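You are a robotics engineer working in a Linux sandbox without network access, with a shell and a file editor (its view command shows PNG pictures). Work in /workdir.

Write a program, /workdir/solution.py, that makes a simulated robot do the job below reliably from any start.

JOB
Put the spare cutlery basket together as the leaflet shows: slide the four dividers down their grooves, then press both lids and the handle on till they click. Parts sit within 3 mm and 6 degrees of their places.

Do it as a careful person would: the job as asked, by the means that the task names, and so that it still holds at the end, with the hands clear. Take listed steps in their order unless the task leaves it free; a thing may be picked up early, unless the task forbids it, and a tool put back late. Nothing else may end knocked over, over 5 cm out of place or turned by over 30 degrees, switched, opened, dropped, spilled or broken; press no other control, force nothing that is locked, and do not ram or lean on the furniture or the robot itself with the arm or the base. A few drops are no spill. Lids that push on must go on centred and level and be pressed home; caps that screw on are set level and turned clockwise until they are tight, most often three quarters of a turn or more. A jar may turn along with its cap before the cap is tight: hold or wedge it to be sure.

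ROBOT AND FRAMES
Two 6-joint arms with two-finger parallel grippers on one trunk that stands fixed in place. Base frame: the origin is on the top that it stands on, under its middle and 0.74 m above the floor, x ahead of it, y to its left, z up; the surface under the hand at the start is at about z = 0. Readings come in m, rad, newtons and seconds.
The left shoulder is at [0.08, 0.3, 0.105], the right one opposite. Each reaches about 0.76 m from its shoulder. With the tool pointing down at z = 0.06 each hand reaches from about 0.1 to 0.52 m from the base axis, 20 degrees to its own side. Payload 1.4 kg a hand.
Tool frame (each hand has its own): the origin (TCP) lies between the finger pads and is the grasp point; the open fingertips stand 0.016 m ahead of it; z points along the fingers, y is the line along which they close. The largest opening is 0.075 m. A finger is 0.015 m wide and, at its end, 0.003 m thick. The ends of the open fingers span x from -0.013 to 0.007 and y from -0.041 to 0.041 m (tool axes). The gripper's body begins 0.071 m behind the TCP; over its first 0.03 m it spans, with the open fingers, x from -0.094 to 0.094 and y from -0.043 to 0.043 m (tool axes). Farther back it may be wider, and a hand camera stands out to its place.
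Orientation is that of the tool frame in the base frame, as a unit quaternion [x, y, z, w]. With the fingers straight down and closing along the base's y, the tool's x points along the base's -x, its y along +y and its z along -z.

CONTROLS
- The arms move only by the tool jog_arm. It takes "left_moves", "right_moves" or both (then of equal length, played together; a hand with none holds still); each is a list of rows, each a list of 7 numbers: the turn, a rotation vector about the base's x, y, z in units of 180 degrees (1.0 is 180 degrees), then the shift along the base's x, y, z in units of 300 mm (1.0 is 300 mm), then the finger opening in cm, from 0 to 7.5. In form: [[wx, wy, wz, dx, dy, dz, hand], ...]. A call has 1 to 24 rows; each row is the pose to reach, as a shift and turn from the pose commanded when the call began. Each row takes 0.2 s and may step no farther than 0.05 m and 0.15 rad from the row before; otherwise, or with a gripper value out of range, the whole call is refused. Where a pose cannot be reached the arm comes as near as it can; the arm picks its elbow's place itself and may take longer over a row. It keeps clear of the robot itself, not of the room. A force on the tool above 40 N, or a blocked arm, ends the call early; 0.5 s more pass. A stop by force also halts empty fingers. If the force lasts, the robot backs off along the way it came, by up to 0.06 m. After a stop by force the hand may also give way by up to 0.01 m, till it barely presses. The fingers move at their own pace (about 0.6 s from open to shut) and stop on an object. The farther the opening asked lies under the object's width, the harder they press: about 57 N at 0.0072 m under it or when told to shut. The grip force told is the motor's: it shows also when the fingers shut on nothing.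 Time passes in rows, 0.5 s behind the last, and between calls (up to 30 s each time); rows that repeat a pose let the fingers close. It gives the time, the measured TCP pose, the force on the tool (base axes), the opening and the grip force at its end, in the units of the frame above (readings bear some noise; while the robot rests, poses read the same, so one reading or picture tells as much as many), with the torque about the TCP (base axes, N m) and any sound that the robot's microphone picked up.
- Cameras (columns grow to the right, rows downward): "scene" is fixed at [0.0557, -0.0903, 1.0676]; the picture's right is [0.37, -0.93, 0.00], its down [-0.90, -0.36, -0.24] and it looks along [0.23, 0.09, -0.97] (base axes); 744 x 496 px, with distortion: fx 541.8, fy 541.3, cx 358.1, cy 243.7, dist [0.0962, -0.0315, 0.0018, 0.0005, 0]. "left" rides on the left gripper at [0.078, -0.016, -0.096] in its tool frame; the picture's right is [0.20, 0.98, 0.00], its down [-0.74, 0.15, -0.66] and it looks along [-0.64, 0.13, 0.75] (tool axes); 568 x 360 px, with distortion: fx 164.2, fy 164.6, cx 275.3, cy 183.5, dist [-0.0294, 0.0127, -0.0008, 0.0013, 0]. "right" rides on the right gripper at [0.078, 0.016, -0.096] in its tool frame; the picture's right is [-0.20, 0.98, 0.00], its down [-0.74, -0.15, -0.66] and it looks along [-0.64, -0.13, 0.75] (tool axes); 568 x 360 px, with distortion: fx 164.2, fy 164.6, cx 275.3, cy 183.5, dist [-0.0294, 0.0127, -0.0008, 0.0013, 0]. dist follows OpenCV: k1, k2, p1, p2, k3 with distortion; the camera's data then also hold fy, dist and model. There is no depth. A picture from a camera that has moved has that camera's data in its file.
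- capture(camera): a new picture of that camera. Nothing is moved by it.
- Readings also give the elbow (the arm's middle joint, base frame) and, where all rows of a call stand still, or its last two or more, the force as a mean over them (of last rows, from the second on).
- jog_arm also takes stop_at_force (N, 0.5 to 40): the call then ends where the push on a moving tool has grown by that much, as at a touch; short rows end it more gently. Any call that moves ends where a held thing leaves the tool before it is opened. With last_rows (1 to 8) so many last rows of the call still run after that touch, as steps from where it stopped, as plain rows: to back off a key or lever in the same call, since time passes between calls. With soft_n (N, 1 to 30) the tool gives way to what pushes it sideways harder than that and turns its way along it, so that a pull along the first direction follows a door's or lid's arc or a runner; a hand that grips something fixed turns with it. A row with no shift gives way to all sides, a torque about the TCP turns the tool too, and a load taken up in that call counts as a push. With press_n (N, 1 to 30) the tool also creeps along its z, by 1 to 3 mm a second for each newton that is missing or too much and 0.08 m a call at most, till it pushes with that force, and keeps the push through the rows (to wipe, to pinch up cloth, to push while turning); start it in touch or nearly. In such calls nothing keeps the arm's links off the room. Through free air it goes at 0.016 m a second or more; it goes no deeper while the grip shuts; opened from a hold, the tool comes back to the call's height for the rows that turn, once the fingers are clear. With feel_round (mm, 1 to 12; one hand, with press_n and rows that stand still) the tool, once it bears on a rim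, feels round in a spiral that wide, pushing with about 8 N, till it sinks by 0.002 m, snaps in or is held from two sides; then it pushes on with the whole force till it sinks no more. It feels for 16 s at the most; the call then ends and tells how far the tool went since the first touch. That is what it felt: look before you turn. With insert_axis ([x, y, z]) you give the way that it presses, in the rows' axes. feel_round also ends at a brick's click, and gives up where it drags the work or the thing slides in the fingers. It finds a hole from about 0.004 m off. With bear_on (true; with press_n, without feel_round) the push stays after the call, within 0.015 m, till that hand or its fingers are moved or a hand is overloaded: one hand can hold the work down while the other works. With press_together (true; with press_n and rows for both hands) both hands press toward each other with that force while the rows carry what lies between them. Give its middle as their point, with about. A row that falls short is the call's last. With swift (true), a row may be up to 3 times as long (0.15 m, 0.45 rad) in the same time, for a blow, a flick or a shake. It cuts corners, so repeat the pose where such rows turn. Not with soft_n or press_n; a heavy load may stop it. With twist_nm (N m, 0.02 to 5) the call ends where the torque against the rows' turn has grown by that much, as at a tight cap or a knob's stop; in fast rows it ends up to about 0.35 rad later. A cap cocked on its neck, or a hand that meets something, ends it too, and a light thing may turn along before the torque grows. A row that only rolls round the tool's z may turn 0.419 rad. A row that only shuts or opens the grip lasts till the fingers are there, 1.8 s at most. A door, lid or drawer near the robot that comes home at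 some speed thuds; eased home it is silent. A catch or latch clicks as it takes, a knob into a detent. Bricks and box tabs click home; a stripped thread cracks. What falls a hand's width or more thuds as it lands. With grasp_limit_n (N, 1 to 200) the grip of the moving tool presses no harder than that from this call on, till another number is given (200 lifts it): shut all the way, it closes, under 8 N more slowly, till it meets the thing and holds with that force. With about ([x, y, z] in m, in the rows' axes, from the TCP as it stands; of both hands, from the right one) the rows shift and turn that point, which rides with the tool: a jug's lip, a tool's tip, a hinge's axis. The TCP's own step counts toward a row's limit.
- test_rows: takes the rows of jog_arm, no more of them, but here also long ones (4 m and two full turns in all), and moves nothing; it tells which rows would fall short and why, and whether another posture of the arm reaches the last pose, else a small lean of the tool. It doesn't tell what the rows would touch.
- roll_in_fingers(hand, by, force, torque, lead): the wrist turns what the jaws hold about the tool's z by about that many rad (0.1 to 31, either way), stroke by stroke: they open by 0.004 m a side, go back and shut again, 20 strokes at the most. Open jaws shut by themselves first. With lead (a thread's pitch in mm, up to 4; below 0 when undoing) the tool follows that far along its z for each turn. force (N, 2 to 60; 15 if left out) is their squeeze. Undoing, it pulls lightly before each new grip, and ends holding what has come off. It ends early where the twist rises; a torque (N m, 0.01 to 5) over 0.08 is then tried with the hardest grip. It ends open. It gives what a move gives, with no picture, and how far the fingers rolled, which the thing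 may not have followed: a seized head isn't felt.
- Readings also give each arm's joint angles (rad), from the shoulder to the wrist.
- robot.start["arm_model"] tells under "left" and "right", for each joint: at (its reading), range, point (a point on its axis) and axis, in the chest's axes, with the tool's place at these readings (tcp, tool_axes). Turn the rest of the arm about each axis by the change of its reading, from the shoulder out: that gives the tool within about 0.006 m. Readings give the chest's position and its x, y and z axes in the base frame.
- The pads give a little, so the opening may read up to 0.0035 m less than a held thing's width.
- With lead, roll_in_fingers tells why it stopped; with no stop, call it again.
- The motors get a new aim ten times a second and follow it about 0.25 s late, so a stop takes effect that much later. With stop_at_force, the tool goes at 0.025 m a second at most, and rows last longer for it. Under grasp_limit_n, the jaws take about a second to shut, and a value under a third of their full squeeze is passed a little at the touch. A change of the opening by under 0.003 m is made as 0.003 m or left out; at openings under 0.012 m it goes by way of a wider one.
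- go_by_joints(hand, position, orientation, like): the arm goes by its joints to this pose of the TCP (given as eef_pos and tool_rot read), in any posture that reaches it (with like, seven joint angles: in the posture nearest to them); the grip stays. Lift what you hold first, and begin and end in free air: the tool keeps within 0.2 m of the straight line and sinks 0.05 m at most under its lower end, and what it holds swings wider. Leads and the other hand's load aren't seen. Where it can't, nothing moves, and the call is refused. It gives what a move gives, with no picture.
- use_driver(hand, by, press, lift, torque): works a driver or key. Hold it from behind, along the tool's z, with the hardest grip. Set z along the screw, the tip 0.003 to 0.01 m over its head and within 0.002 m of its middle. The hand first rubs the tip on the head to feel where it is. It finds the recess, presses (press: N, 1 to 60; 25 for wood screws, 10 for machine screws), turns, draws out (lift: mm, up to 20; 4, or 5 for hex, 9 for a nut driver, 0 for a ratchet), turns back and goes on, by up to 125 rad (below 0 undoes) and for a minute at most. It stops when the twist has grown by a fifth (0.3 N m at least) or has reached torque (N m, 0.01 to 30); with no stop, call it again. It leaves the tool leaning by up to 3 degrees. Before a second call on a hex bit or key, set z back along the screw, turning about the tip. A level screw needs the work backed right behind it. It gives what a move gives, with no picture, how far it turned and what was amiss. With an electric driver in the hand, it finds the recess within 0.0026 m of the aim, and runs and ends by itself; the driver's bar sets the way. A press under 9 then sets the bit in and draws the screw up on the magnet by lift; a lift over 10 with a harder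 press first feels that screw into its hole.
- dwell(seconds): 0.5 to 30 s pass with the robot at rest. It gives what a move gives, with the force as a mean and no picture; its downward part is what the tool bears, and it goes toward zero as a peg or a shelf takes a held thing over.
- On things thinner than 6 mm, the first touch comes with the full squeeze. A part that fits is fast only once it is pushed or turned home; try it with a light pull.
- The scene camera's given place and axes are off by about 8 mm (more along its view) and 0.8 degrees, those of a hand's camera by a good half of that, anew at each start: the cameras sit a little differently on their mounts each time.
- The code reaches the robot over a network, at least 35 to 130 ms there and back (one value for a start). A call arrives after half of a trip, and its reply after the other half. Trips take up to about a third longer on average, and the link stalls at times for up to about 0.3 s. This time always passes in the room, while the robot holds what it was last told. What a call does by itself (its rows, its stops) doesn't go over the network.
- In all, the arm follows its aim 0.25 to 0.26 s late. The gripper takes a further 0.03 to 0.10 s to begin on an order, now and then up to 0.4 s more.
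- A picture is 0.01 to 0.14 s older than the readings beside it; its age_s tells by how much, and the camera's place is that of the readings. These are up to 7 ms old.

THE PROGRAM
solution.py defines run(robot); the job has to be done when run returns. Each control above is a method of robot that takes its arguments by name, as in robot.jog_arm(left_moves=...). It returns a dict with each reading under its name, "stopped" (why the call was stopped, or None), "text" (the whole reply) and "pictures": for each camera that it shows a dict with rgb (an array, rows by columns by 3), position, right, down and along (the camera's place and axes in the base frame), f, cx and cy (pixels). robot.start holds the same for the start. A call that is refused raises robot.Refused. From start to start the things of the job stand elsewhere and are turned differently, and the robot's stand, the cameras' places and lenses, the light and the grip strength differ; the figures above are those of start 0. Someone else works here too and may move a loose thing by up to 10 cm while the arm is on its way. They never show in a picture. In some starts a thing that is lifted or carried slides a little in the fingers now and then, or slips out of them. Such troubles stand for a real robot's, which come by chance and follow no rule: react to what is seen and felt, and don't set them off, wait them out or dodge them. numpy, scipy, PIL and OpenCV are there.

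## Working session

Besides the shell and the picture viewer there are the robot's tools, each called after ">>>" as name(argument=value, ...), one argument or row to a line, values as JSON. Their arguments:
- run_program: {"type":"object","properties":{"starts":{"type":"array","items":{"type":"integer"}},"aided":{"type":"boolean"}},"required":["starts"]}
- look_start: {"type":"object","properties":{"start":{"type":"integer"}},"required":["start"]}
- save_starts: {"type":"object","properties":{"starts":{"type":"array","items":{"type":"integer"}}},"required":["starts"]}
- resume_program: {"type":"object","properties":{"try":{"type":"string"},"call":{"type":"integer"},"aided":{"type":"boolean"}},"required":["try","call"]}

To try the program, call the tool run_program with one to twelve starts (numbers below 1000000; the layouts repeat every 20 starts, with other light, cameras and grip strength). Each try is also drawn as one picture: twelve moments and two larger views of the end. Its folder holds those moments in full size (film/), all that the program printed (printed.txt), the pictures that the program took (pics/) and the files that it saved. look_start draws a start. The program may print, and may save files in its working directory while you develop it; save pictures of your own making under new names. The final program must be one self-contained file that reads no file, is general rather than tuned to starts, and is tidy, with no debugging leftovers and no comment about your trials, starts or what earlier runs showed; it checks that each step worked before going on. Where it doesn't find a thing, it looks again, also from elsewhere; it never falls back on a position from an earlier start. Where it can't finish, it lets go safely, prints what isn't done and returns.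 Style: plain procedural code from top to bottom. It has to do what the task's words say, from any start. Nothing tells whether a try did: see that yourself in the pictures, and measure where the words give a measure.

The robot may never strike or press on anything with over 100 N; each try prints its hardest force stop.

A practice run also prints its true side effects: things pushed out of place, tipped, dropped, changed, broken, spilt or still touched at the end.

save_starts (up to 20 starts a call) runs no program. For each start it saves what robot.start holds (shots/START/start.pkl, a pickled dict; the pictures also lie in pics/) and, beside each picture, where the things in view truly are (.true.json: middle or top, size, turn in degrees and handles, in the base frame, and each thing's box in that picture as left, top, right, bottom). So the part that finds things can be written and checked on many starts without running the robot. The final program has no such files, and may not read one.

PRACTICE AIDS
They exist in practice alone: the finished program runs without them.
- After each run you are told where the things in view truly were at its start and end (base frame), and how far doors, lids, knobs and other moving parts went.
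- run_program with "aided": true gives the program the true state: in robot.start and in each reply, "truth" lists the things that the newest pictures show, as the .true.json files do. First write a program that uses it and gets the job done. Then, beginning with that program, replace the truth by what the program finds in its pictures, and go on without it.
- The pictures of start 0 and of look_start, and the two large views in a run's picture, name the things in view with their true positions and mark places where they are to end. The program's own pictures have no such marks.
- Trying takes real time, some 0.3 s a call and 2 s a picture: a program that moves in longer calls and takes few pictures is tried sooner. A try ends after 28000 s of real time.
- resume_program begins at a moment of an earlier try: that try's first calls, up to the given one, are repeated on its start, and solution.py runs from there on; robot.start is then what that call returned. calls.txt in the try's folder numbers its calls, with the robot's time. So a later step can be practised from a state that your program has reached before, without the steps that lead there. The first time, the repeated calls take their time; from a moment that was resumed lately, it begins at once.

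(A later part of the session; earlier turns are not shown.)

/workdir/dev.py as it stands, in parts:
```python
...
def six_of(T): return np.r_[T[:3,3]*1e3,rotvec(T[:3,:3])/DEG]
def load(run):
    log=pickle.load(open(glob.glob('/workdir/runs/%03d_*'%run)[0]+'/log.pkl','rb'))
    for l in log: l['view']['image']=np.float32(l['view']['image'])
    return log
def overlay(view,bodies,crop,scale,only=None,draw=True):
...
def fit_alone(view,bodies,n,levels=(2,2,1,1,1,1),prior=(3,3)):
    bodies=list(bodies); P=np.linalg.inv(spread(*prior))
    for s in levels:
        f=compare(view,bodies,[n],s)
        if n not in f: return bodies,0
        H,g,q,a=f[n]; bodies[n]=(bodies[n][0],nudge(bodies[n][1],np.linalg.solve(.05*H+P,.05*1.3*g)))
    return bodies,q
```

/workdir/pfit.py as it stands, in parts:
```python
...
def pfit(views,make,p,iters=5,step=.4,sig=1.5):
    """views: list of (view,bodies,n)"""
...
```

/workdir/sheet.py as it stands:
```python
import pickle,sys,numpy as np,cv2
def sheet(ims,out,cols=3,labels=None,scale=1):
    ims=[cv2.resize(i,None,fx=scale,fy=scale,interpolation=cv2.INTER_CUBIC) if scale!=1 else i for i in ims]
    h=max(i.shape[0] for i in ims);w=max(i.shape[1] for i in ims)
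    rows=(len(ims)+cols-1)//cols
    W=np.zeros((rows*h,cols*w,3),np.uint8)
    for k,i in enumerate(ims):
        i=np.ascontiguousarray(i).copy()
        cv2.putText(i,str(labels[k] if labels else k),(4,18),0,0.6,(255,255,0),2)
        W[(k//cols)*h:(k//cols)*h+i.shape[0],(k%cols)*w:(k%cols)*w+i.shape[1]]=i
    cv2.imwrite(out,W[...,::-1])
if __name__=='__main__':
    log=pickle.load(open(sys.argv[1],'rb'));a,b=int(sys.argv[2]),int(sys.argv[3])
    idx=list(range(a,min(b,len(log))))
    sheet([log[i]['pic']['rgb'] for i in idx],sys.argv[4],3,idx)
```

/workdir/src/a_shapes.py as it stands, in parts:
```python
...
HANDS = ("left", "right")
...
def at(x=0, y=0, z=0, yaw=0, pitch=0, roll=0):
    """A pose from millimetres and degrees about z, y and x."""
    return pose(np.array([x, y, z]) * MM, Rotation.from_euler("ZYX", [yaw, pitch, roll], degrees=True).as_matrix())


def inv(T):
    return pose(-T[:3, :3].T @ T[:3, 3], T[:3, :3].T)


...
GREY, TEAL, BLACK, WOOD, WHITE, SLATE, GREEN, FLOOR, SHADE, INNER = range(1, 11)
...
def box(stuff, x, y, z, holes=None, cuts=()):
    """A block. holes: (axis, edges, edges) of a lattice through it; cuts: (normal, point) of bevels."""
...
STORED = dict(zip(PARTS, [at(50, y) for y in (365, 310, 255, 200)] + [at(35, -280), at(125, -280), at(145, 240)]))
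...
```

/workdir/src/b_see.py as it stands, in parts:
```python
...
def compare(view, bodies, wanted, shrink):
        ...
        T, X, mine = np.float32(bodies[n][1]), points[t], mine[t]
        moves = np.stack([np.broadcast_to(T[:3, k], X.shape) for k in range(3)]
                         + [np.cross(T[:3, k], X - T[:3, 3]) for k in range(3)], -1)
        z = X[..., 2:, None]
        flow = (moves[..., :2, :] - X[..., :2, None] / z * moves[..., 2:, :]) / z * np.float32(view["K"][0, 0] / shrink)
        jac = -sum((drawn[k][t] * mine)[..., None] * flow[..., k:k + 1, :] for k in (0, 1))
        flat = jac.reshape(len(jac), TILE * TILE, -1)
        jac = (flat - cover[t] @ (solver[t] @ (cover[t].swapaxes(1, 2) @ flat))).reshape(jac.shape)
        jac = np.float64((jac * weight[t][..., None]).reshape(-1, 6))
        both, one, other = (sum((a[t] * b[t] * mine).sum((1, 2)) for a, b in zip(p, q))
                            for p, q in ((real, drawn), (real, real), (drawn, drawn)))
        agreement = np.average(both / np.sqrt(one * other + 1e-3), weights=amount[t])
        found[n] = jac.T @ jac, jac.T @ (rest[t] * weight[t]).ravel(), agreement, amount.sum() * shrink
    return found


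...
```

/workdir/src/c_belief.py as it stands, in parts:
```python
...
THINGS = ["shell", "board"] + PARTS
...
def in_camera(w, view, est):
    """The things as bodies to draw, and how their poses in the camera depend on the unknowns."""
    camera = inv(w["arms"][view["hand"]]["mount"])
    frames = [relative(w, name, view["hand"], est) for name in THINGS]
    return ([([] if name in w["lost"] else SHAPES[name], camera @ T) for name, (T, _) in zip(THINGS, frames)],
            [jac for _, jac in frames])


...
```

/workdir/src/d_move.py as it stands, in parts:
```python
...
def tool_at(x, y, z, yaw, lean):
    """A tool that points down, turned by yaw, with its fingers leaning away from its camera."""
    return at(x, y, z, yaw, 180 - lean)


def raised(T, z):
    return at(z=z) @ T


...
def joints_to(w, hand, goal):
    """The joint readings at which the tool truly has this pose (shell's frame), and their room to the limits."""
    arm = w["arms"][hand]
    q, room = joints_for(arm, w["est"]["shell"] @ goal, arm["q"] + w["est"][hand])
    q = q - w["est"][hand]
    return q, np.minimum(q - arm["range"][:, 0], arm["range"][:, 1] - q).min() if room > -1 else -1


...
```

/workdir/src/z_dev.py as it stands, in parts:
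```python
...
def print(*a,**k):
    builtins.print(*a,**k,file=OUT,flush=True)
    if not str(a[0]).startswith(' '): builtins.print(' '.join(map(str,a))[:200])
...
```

```bash
cd /workdir; awk '/handle lean/,0' runs/012_start0/log.txt | head -n 75 | sed 's/ gap 1[78]\.[0-9]//; s/   tried//; s/ d[1-4]:[0-9-]*//g' | cut -c1-180 | tail -n 66; grep -h snaps runs/012*/log.txt | tr '\n' ' '
```

```text
  l #218 t468 [145.2 250.2 102.0] F [-2.9 -0.4 -0.3] 
 0.80 -> 0.80  look 83 l j [-0.3 0.0 -0.1] s:73 b:90 l1:78 l2:82 h:71 h[144.3 241.4 -1.0 0.3 1.0 -0.1] true[0.9 -2.1 1.0] yaw 0 tilt 0
   refit handle 0.73/1430 [-0.3 1.6 -1.6 0.8 0.2 -0.0]
  l #220 t472 h[141.4 243.7 28.1 1.2 1.5 -0.1] F [-2.2 -0.6 -2.2] 
 0.79 -> 0.75  look 84 l j [0.2 -0.1 0.4] s:64 b:88 l1:81 l2:82 h:71 h[141.9 244.1 27.6 1.1 1.0 -0.1] true[0.3 -4.1 2.4] yaw 0 tilt 0
   refit handle 0.64/1517 [0.2 1.1 -0.8 0.3 -0.2 -0.1]
   refit handle 0.63/1516 [0.1 2.3 -1.4 0.6 -0.1 -0.1]
   refit handle 0.61/1536 [-1.5 2.8 -2.4 1.3 1.3 0.1]
   refit handle 0.74/1506 [11.1 8.2 -9.3 5.8 -1.9 5.2]
  l #222 t482 h[108.2 124.7 64.4 0.7 0.7 0.0] F [1.4 0.2 -0.8] 
 0.82 -> 0.83  look 85 l j [1.3 0.8 -1.5] s:82 b:71 l1:87 l2:88 h:75 h[109.5 126.3 66.3 -0.1 0.6 0.5] true[-9.0 -5.3 10.7] yaw -5 tilt 6
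   refit handle 0.73/1507 [-4.1 -4.9 7.5 -4.5 -1.4 -3.6]
   refit handle 0.73/1502 [-4.3 -5.1 7.9 -4.8 -1.5 -3.8]
  l #224 t488 h[-1.0 2.3 108.5 0.5 0.8 -0.1] F [2.5 -1.0 0.8] 
  r #225 t492 [-40.7 -129.8 135.5] F [1.2 -0.1 1.1] gap 74.7 
 0.75 0.78 -> 0.81  look 86 r j [0.3 0.4 -1.7] s:80 b:78 l1:85 l2:85 h:84 h[-6.6 -0.8 109.3 0.2 2.9 -1.3] true[-1.0 -2.0 -0.3] yaw -2 tilt 3
 0.71 0.44 0.55 0.35 -> 0.80  look 87 l j [2.1 2.7 2.2] s:74 b:75 l1:87 h:55 h[-5.7 -1.7 106.1 -0.2 1.7 -2.5] true[-0.8 -1.5 2.9] yaw -2 tilt 3
   refit handle 0.81/1286 [-0.2 -2.5 1.8 -1.3 -0.4 -0.4]
  l #228 t503 h[-1.4 2.6 98.0 0.4 0.7 -0.2] F [0.5 -0.4 1.0] 
 0.83 -> 0.78  look 88 l j [-0.3 -0.4 -0.0] s:71 b:68 l1:88 l2:46 h:76 h[-1.7 2.3 98.1 0.3 0.6 -0.2] true[-0.8 0.0 1.0] yaw 1 tilt 3
   refit handle 0.77/1465 [1.3 -1.5 2.0 -1.1 -1.7 -0.6]
 0.78 -> 0.81  look 89 r j [-0.1 0.1 -0.1] s:81 b:78 l1:85 l2:84 h:62 h[-0.9 1.9 98.7 0.2 -0.3 -0.4] true[-0.9 0.2 -0.7] yaw 1 tilt 3
   refit handle 0.82/1135 [-3.4 -0.0 1.6 2.4 -1.2 0.8]
  l #231 t510 h[-0.7 -0.4 92.5 0.4 -0.1 0.4] F [2.1 -1.7 1.9] 
 0.80 -> 0.81  look 90 l j [-0.6 -1.4 0.7] s:74 b:68 l1:89 h:47 h[-0.7 -0.7 92.4 0.3 0.2 0.6] true[2.5 2.9 -1.4] yaw 1 tilt 4
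   refit handle 0.76/1443 [-1.1 0.8 -0.6 -1.1 2.9 0.0]
 0.78 -> 0.81  look 91 r j [0.0 -0.1 -0.1] s:82 b:78 l1:83 l2:83 h:75 h[-2.3 1.0 91.5 -0.4 3.6 0.8] true[1.1 0.6 -0.3] yaw 1 tilt 4
   refit handle 0.77/1055 [-0.6 -1.1 1.1 1.1 -2.8 -0.7]
  l #234 t518 h[-2.8 -0.4 94.4 -0.1 0.4 -0.2] F [0.9 -0.5 1.5] 
 0.82 -> 0.80  look 92 l j [0.2 0.1 0.1] s:73 b:63 l1:89 h:52 h[-1.8 0.1 95.0 -0.5 1.7 1.3] true[1.3 1.4 -3.0] yaw 0 tilt 3
   refit handle 0.75/1448 [-0.4 1.0 -1.8 -0.8 1.3 -0.7]
 0.78 -> 0.81  look 93 r j [0.0 -0.0 -0.1] s:82 b:79 l1:84 l2:84 h:82 h[-2.1 1.5 93.1 -1.2 3.0 0.6] true[0.4 -0.5 -1.0] yaw 0 tilt 3
  l #237 t523 h[1.4 1.0 91.0 0.1 0.2 0.3] F [0.8 0.0 0.4] 
 0.83 -> 0.83  look 94 l j [0.8 1.4 -1.4] s:75 b:73 l1:88 l2:92 h:77 h[2.7 2.1 91.7 -0.3 0.0 0.2] true[0.3 -0.4 -1.7] yaw 0 tilt 0
 0.77 -> 0.81  look 95 r j [-0.0 0.0 -0.0] s:82 b:79 l1:83 l2:86 h:80 h[2.6 2.5 91.2 0.1 0.2 0.3] true[0.2 -0.5 -1.2] yaw 0 tilt 0
  l #240 t527 h[1.3 0.4 91.8 -0.1 0.0 0.1] F [2.5 -1.5 0.8] 
 0.83 -> 0.82  look 96 l j [0.3 0.2 0.4] s:77 b:71 l1:89 l2:90 h:78 h[1.2 0.6 91.5 -0.2 -0.0 -0.2] true[0.8 -0.8 -1.5] yaw 0 tilt 0
 0.77 -> 0.81  look 97 r j [-0.0 0.0 -0.0] s:82 b:79 l1:84 l2:86 h:82 h[1.2 0.9 91.2 0.1 0.1 -0.1] true[0.8 -0.8 -1.2] yaw 0 tilt 0
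  l #243 t532 h[0.0 0.7 92.1 -0.0 0.1 -0.2] F [1.3 -1.8 0.2] 
 0.84 -> 0.82  look 98 l j [-0.0 0.1 0.1] s:74 b:68 l1:88 l2:91 h:75 h[-0.1 1.4 91.9 0.1 0.0 -0.2] true[0.1 -1.3 -0.9] yaw -1 tilt 0
   refit handle 0.77/1487 [3.1 -4.4 0.4 -2.0 -2.2 -1.4]
 0.77 -> 0.81  look 99 r j [-0.0 -0.0 -0.0] s:82 b:79 l1:83 l2:81 h:66 h[2.3 -1.9 91.4 -1.3 -1.3 -1.4] true[-1.1 0.7 -0.4] yaw -1 tilt 0
   refit handle 0.84/1085 [-2.2 1.5 1.8 2.2 -0.9 0.7]
  l #246 t539 h[-0.7 0.9 93.9 0.2 -0.7 -0.2] F [-3.3 1.3 -1.8] 
 0.80 -> 0.82  look 100 l j [-1.0 -1.8 0.7] s:76 b:68 l1:89 h:52 h[-3.5 -0.7 94.6 -0.4 1.5 0.6] true[1.2 1.3 -2.6] yaw 0 tilt 2
   refit handle 0.75/1504 [3.0 -1.7 -1.8 -1.7 -1.4 -1.7]
 0.77 -> 0.81  look 101 r j [-0.0 -0.0 -0.0] s:82 b:79 l1:84 l2:84 h:71 h[-1.4 -1.0 92.2 -1.6 0.9 -0.8] true[-0.4 0.6 -0.2] yaw 0 tilt 2
   refit handle 0.78/1105 [-2.5 -0.8 2.1 1.8 -2.3 -0.2]
  l #249 t547 h[0.8 -1.8 93.8 -0.3 -0.7 -0.2] F [0.4 -1.8 1.5] 
  l #250 t548 h[0.5 -2.8 88.9 -0.6 -0.2 -0.0] F [-0.1 -1.1 2.4] 
  l #251 t549 h[0.8 -3.6 87.2 -1.2 -0.5 -0.0] F [1.5 -0.7 4.8] 
 0.82 -> 0.81  look 102 l j [-0.0 0.0 -0.5] s:73 b:60 l1:90 h:45 h[1.3 -2.8 88.3 -1.4 -0.1 0.6] true[1.9 3.5 -2.2] yaw 1 tilt 3
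   refit handle 0.76/1438 [1.0 1.9 -0.8 -1.4 1.7 0.2]
 0.76 -> 0.78  look 103 r j [-0.0 0.0 -0.0] s:75 b:79 l1:83 l2:86 h:75 h[2.1 -0.6 86.8 -2.4 1.9 1.0] true[-0.8 0.5 -1.7] yaw 1 tilt 3
   refit handle 0.84/1038 [-0.5 -2.4 0.5 1.0 -2.3 -0.6]
CAUGHT handle [[2.5, -3.0, 22.2], [0.8, -3.1, 16.7]]
  l #254 t557 h[0.6 -3.1 92.7 -1.2 -0.1 0.5] F [-1.2 0.1 -1.9] 
  l #255 t558 h[-2.2 2.8 99.5 0.3 0.4 0.1] F [-0.6 -0.5 0.4] 
 0.82 -> 0.83  look 104 l j [0.7 0.7 0.5] s:74 b:70 l1:89 h:53 h[-1.8 2.9 99.4 -0.1 2.0 1.2] true[1.0 3.0 -2.4] yaw 0 tilt 3
   refit handle 0.71/1500 [2.3 -2.1 -1.5 -2.3 -0.2 -1.6]
   refit handle 0.71/1471 [2.9 -2.5 -0.7 -2.8 -1.0 -1.8]
   refit handle 0.72/1520 [2.6 -2.5 -1.3 -2.5 -0.5 -1.6]
   refit handle 0.71/1575 [1.4 -1.2 -3.0 -1.5 1.0 -1.1]
UNSEEN handle left
 0.76 -> 0.79  look 105 r j [0.0 0.0 -0.0] s:76 b:79 l1:85 l2:84 h:73 h[-2.7 3.4 99.1 0.0 2.3 0.9] true[1.7 2.6 -2.0] yaw 0 tilt 3
   refit handle 0.82/1041 [0.5 -0.4 -0.6 -0.0 -2.2 -0.9]
  lid 1 snaps 1 21   lid 2 snaps 1 16   lid 1 snaps 1 16   lid 2 snaps 1 16   handle snaps 1 26   lid 1 snaps 1 16   lid 2 snaps 1 16   handle snaps 1 16   lid 1 snaps 1 16   lid 2 snaps 1 16   handle snaps 1 26 
```

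```bash
cd /workdir; cat > t1.py <<'EOF'
exec(open('dev.py').read())
log=pickle.load(open('runs/012_start0/log.pkl','rb')); ims=[]; n=THINGS.index('handle')
for i,crop in((83,(190,40,390,250)),(96,(190,40,390,250)),(97,(130,60,330,270))):
    l=log[i]; l['view']['image']=np.float32(l['view']['image']); w=l['after']; b,_=in_camera(w,l['view'],w['est'])
    ims.append(np.vstack([overlay(l['view'],b,crop,2,None,False),overlay(l['view'],b,crop,2,[n])]))
    print(six_of(inv(b[n][1])))
cv2.imwrite('v/a.png',np.hstack(ims)[...,::-1])
EOF
python t1.py
```

```text
[-16.74 132.87 116.95  95.12  12.35   0.06]
[-15.27 133.31 116.29  95.59  13.34  -0.89]
[-133.18 -200.31   83.7    63.57  111.74   84.65]
```

View /workdir/v/a.png

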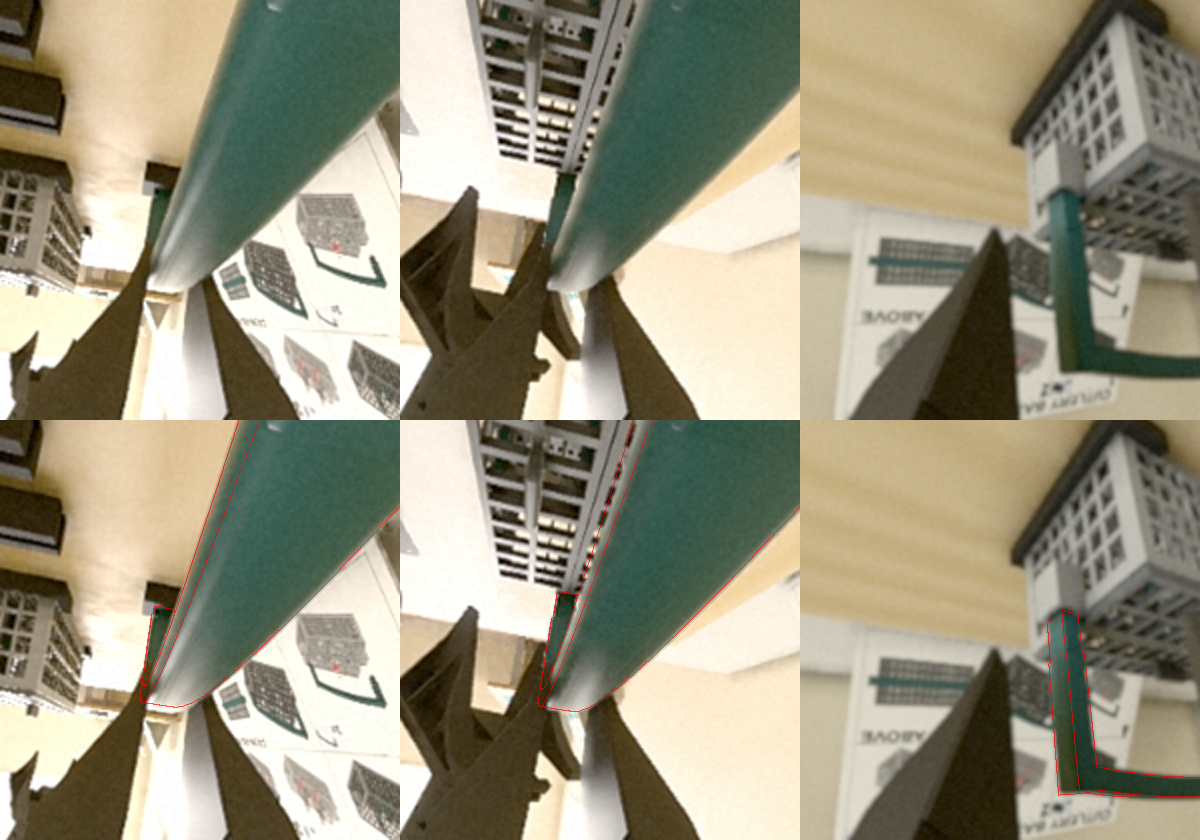

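```bash
cd /workdir; grep -h "lean" runs/012_start{0,2,5,8}/log.txt | sed 's/np.float64//' | awk '{printf "%s | ", $0} NR%7==0{print ""}' | sed 's/  */ /g; s/(0, 0, [0-9.]*), //g; s/\(0\.[0-9][0-9]\)[0-9]*/\1/g'; cat > t1.py <<'EOF'
exec(open('dev.py').read())
w=pickle.load(open('set1.pkl','rb'))[3]['w']; w['est']['left']*=0
for sx in(243,293):
  for sy in(35,-15,-65,-115):
    w['est']['shell']=at(sx,sy,22); out=[]
    for off in(10,40,60):
        r=[]
        for lean in(10,15,20,25,30,35,40):
            hold=tool_at(0,off,101-13*(off/113)**2,-90,lean)
            r.append(min(joints_to(w,'left',T@hold)[1] for T in(STORED['handle'],raised(STORED['handle'],20),at(z=98),at(z=68))))
        out.append(' '.join('%3d'%(100*x) for x in r))
    print(sx,'%4d'%sy,' | '.join(out))
EOF
python t1.py
cat > t3.py <<'EOF'
exec(open('pfit.py').read())
n=THINGS.index('handle'); views=[]
def make(p):
    blocks=[]
    for y in(-113.5,113.5):
        for x,half,z in((p['px'],p['py'],(0,23)),(p['lx'],p['ly'],(23,p['top']))):
            blocks.append(box(GREEN,(-x,x),(y-half,y+half),z,cuts=[((a,b*1.01,0),(a*(x-p['lc']),y+b*half,0)) for a in(-1,1) for b in(-1,1)]))
    ys = np.linspace(-113.5, 113.5, 11); zs = p['h'] - p['sag'] * (ys / 113.5) ** 2
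    for y0, y1, z0, z1 in zip(ys, ys[1:], zs, zs[1:]):
        up = np.array([0, z0 - z1, y1 - y0]); up/=np.linalg.norm(up)
        cuts=[(b*up+[a*k,0,0],(a*(p['bx']-p['c']),y0,z0-p['t']*(b<0))) for b in(1,-1) for a,k in((0,0),(-1,.97),(1,.97))]
        blocks.append(box(GREEN, (-p['bx'],p['bx']), (y0, y1), (min(z0, z1) - 12, max(z0, z1) + 1), cuts=cuts))
    return blocks
p=dict(lx=9,ly=5.5,lc=1,top=88,px=8,py=5,c=1.3,h=100,sag=13.1,bx=9,t=10)
for run,pick in(('012_start0',(81,83,96,97)),('012_start2',(-9,-4,-3)),('012_start5',(-16,-5,-4,-3))):
    log=pickle.load(open('runs/'+run+'/log.pkl','rb'))
    for i in pick:
        l=log[i]; l['view']['image']=np.float32(l['view']['image']); w=l['after']; b,_=in_camera(w,l['view'],w['est'])
        b[n]=(make(p),b[n][1]); b,q=fit_alone(l['view'],b,n,prior=(1,1)); print(i,l['h'],q); views.append((l['view'],b,n))
p,poses=pfit(views,make,p,4,step=.25,sig=1)
EOF
time python t3.py
```

```text
 divider 1 lean (25, (0.12)) | divider 2 lean (25, (0.22)) | divider 3 lean (34, (0.25)) | divider 4 lean (28, (0.20)) | lid 1 lean (16, (0.26)) | lid 2 lean (16, (0.19)) | handle lean ((0, 10, 101), 43, (0.14)) | 
 divider 1 lean (25, (0.19)) | divider 2 lean (25, (0.31)) | divider 3 lean (31, (0.24)) | divider 4 lean (25, (0.19)) | lid 1 lean (16, (0.34)) | lid 2 lean (16, (0.31)) | handle lean ((0, 10, 101), 28, (0.16)) | 
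 divider 1 lean (19, (0.06)) | divider 2 lean (19, (0.14)) | divider 3 lean (25, (0.19)) | divider 4 lean (25, (0.28)) | lid 1 lean (16, (0.28)) | lid 2 lean (16, (0.20)) | handle lean ((0, 10, 101), 22, (-0.26)) | 
 divider 1 lean (28, (0.14)) | divider 2 lean (25, (0.19)) | divider 3 lean (37, (0.19)) | divider 4 lean (31, (0.15)) | lid 1 lean (13, (0.15)) | lid 2 lean (16, (0.21)) | handle lean ((0, 10, 101), 34, (0.20)) | 
243   35  -7   1   9   8   6   4   0 |  -5   2   7   4   1  -2  -6 |  -4   2   5   2  -1  -5 -10
243  -15 -15  -3   8  16  16  15  14 |  -9   0  10  12  11   9   6 |  -6   2  11  10   8   5   2
243  -65 -100 -18   0  14  24  26  27 | -21  -6   6  18  20  20  20 | -13  -1   9  17  17  17  15
243 -115 -100 -100 -100   0  20  36  40 | -100 -100  -6  11  26  31  33 | -100 -15   2  16  26  28  29
293   35 -14  -5   3   2   0  -2  -5 | -10  -2   0  -1  -4  -8 -12 |  -8  -1  -1  -4  -8 -12 -17
293  -15 -31 -13   0   8   9   8   8 | -17  -6   3   5   4   3   0 | -12  -3   4   3   1   0  -3
293  -65 -100 -100 -20   3  16  18  20 | -100 -20  -3  10  12  13  13 | -27 -11   1  10  10  10   9
293 -115 -100 -100 -100 -100   2  26  30 | -100 -100 -100  -3  16  22  25 | -100 -100 -14   5  18  20  21
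81 left 0.8498044363206562
83 left 0.7833135588799865
96 left 0.8471251346544698
97 right 0.8761490695627339
-9 left 0.9430513903936552
-4 right 0.908504390859034
-3 left 0.856108566125234
-16 right 0.7857875631170248
-5 left 0.7876137828063536
-4 right 0.8298258278723601
-3 left 0.8303993148535547
0 [11.6 13.  11.1 16.3  7.7 17.2  7.3 20.8  9.1 21.7  9.4] lx=8.97 ly=5.93 lc=1.54 top=88.21 px=8.18 py=5.37 c=1.66 h=100.41 sag=12.91 bx=9.03 t=10.24
1 [11.6 13.  10.7 16.2  7.7 15.5  7.2 20.9  9.1 21.7  9.4] lx=8.96 ly=6.00 lc=1.71 top=88.41 px=8.20 py=5.43 c=1.93 h=100.79 sag=12.74 bx=9.04 t=10.50
2 [11.6 13.  10.4 16.2  7.7 15.5  7.1 20.8  9.1 21.7  9.4] lx=8.97 ly=6.11 lc=1.85 top=88.57 px=8.11 py=5.54 c=2.10 h=101.08 sag=12.62 bx=9.06 t=10.60
3 [11.6 12.9 10.2 16.2  7.7 15.6  6.9 20.9  9.1 21.8  9.4] lx=8.99 ly=6.11 lc=1.86 top=88.61 px=8.17 py=5.60 c=2.30 h=101.30 sag=12.51 bx=9.08 t=10.75
sd [0.02 0.18 0.19 0.08 0.13 0.2  0.07 0.09 0.07 0.02 0.1 ]
[-0.37  1.7  -0.09 -0.56  0.17  0.05]
[ 0.59  0.09  0.37 -0.42 -0.66 -0.07]
[-0.2   0.35 -0.68  0.04  0.11 -0.  ]
[ 0.85  1.17 -1.12  0.17 -0.29  0.4 ]
[ 0.09 -0.15 -0.49 -0.42 -0.04 -0.05]
[-1.61 -1.29 -1.29 -0.2   0.79 -0.34]
[ 1.85 -0.01 -0.82  0.25 -0.99  0.15]
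[ 0.8   0.52 -0.59  0.27 -0.89  0.29]
[ 1.91  1.07 -1.28  0.41 -0.99  0.2 ]
[ 0.98  1.41 -1.36  0.08  0.48  0.31]
[ 1.45  0.11 -0.9  -0.41 -0.76  0.11]
real	4m32.739s
user	4m32.023s
sys	0m0.548s
```

```bash
cd /workdir; cat > t1.py <<'EOF'
exec(open('dev.py').read())
np.set_printoptions(precision=1)
for run in('012_start2','012_start8','012_start5'):
    M=pickle.load(open('runs/'+run+'/moves.pkl','rb'))
    for h in HANDS:
        m=[x for x in M if x['h']==h]; rows=[]
        for a,b in zip(m,m[1:]):
            if np.linalg.norm(b['F'])<6 and np.linalg.norm(a['F'])<6: rows.append(np.r_[b['cmd']-a['q'],b['cmd']-b['q'],b['cmd']-a['cmd']])
        R=np.array(rows)*1e3; out=[]
        for j in range(6):
            want,lag=R[:,j],R[:,6+j]; s=''
            for lo,hi in((-3000,-60),(-60,-14),(-14,-5),(5,14),(14,60),(60,3000)):
                k=(want>lo)&(want<hi); s+=' %4.0f~%1.0f'%(np.median(lag[k]),np.std(lag[k])) if k.sum()>2 else '    -  '
            out.append(s)
        if h=='left': print(run,h); print('\n'.join(out))
M=pickle.load(open('runs/012_start2/moves.pkl','rb')); m=[x for x in M if x['h']=='left'][8:20]
for a,b in zip(m,m[1:]): print(b['call'],'want',(b['cmd']-a['q'])*1e3,'lag',(b['cmd']-b['q'])*1e3)
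EOF
python t1.py
```

```text
012_start2 left
   -3~3    -     -2~1    2~1    -      1~2
    3~2   -8~5   -6~3    5~5    1~4    3~7
   -7~8   -3~13    0~5    8~3    2~7    2~6
   -5~4   -5~6   -4~3   -1~6    -      4~6
   -4~4    -     -4~3    4~1    1~4    1~2
   -3~2    -     -2~3    2~1    2~1    3~3
012_start8 left
   -4~2   -2~2   -5~2   -0~1    -      0~3
   -5~11   -9~5   -6~3    5~2    6~4    5~20
   -7~26    -      -      3~6    6~8    2~10
   -1~8   -4~7   -6~3    5~4    -      3~13
   -6~3   -7~2   -6~3    4~3    3~3    2~3
   -4~3   -4~1   -4~2    2~3    5~3    3~4
012_start5 left
   -1~2   -5~3   -5~3    4~2    -      3~4
    1~4   -6~4   -4~4    3~3    4~3    7~3
   -5~4   -4~5   -4~3   -0~5    0~6    2~6
   -6~5   -5~5   -3~4    2~4    -      3~5
   -3~1   -4~3   -6~2    5~2    2~2    1~3
   -1~3   -3~3   -3~3    3~1    5~1    0~5
21 want [  9.6 -29.5  84.3 -63.8   7.9  18.5] lag [  2.3 -14.3   7.2  -9.2   2.    1.7]
23 want [  2.4 -37.7  59.  -48.7   1.2  -2.2] lag [ 3.6 -8.2  4.1 -7.1  2.6  0.6]
25 want [  6.2 -12.6  34.9 -31.8   4.6   0.3] lag [  1.3 -12.2  12.7 -11.8   1.7   0.7]
26 want [  0.2 -22.4  50.6 -39.6   1.4   0.6] lag [  0.4 -12.3   9.5  -8.7   1.5   0.8]
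27 want [ -0.6 -21.4  45.7 -36.    1.2   0.9] lag [ 0.7 -2.5 -4.8 -0.3  0.5 -1.2]
28 want [  0.6  -6.3  36.9 -35.5  -0.2  -2.5] lag [ 1.3 -5.5 -3.  -2.6  0.9 -1.1]
30 want [  0.7 -22.9  75.3 -68.2   1.2   1.6] lag [ -0.1  -7.5   3.8 -10.2  -1.3   1. ]
31 want [ -1.  -18.1  84.9 -83.1  -2.9   2.4] lag [-0.7 -7.8  0.9 -9.6 -3.2  1.4]
32 want [-0.7 -7.8  0.9 -9.6 -3.2  1.4] lag [-2.5 -4.5 -1.8 -7.6 -6.2 -1.7]
33 want [  -0.1   21.4 -150.7  129.3   -0.    -0.1] lag [ 1.4  9.3 -8.2  6.9  1.8  1.4]
35 want [-792.9 -391.5  530.9  158.8 -178.3 -825.1] lag [-4.  -1.1  0.2 -2.6 -2.9  0.2]
```

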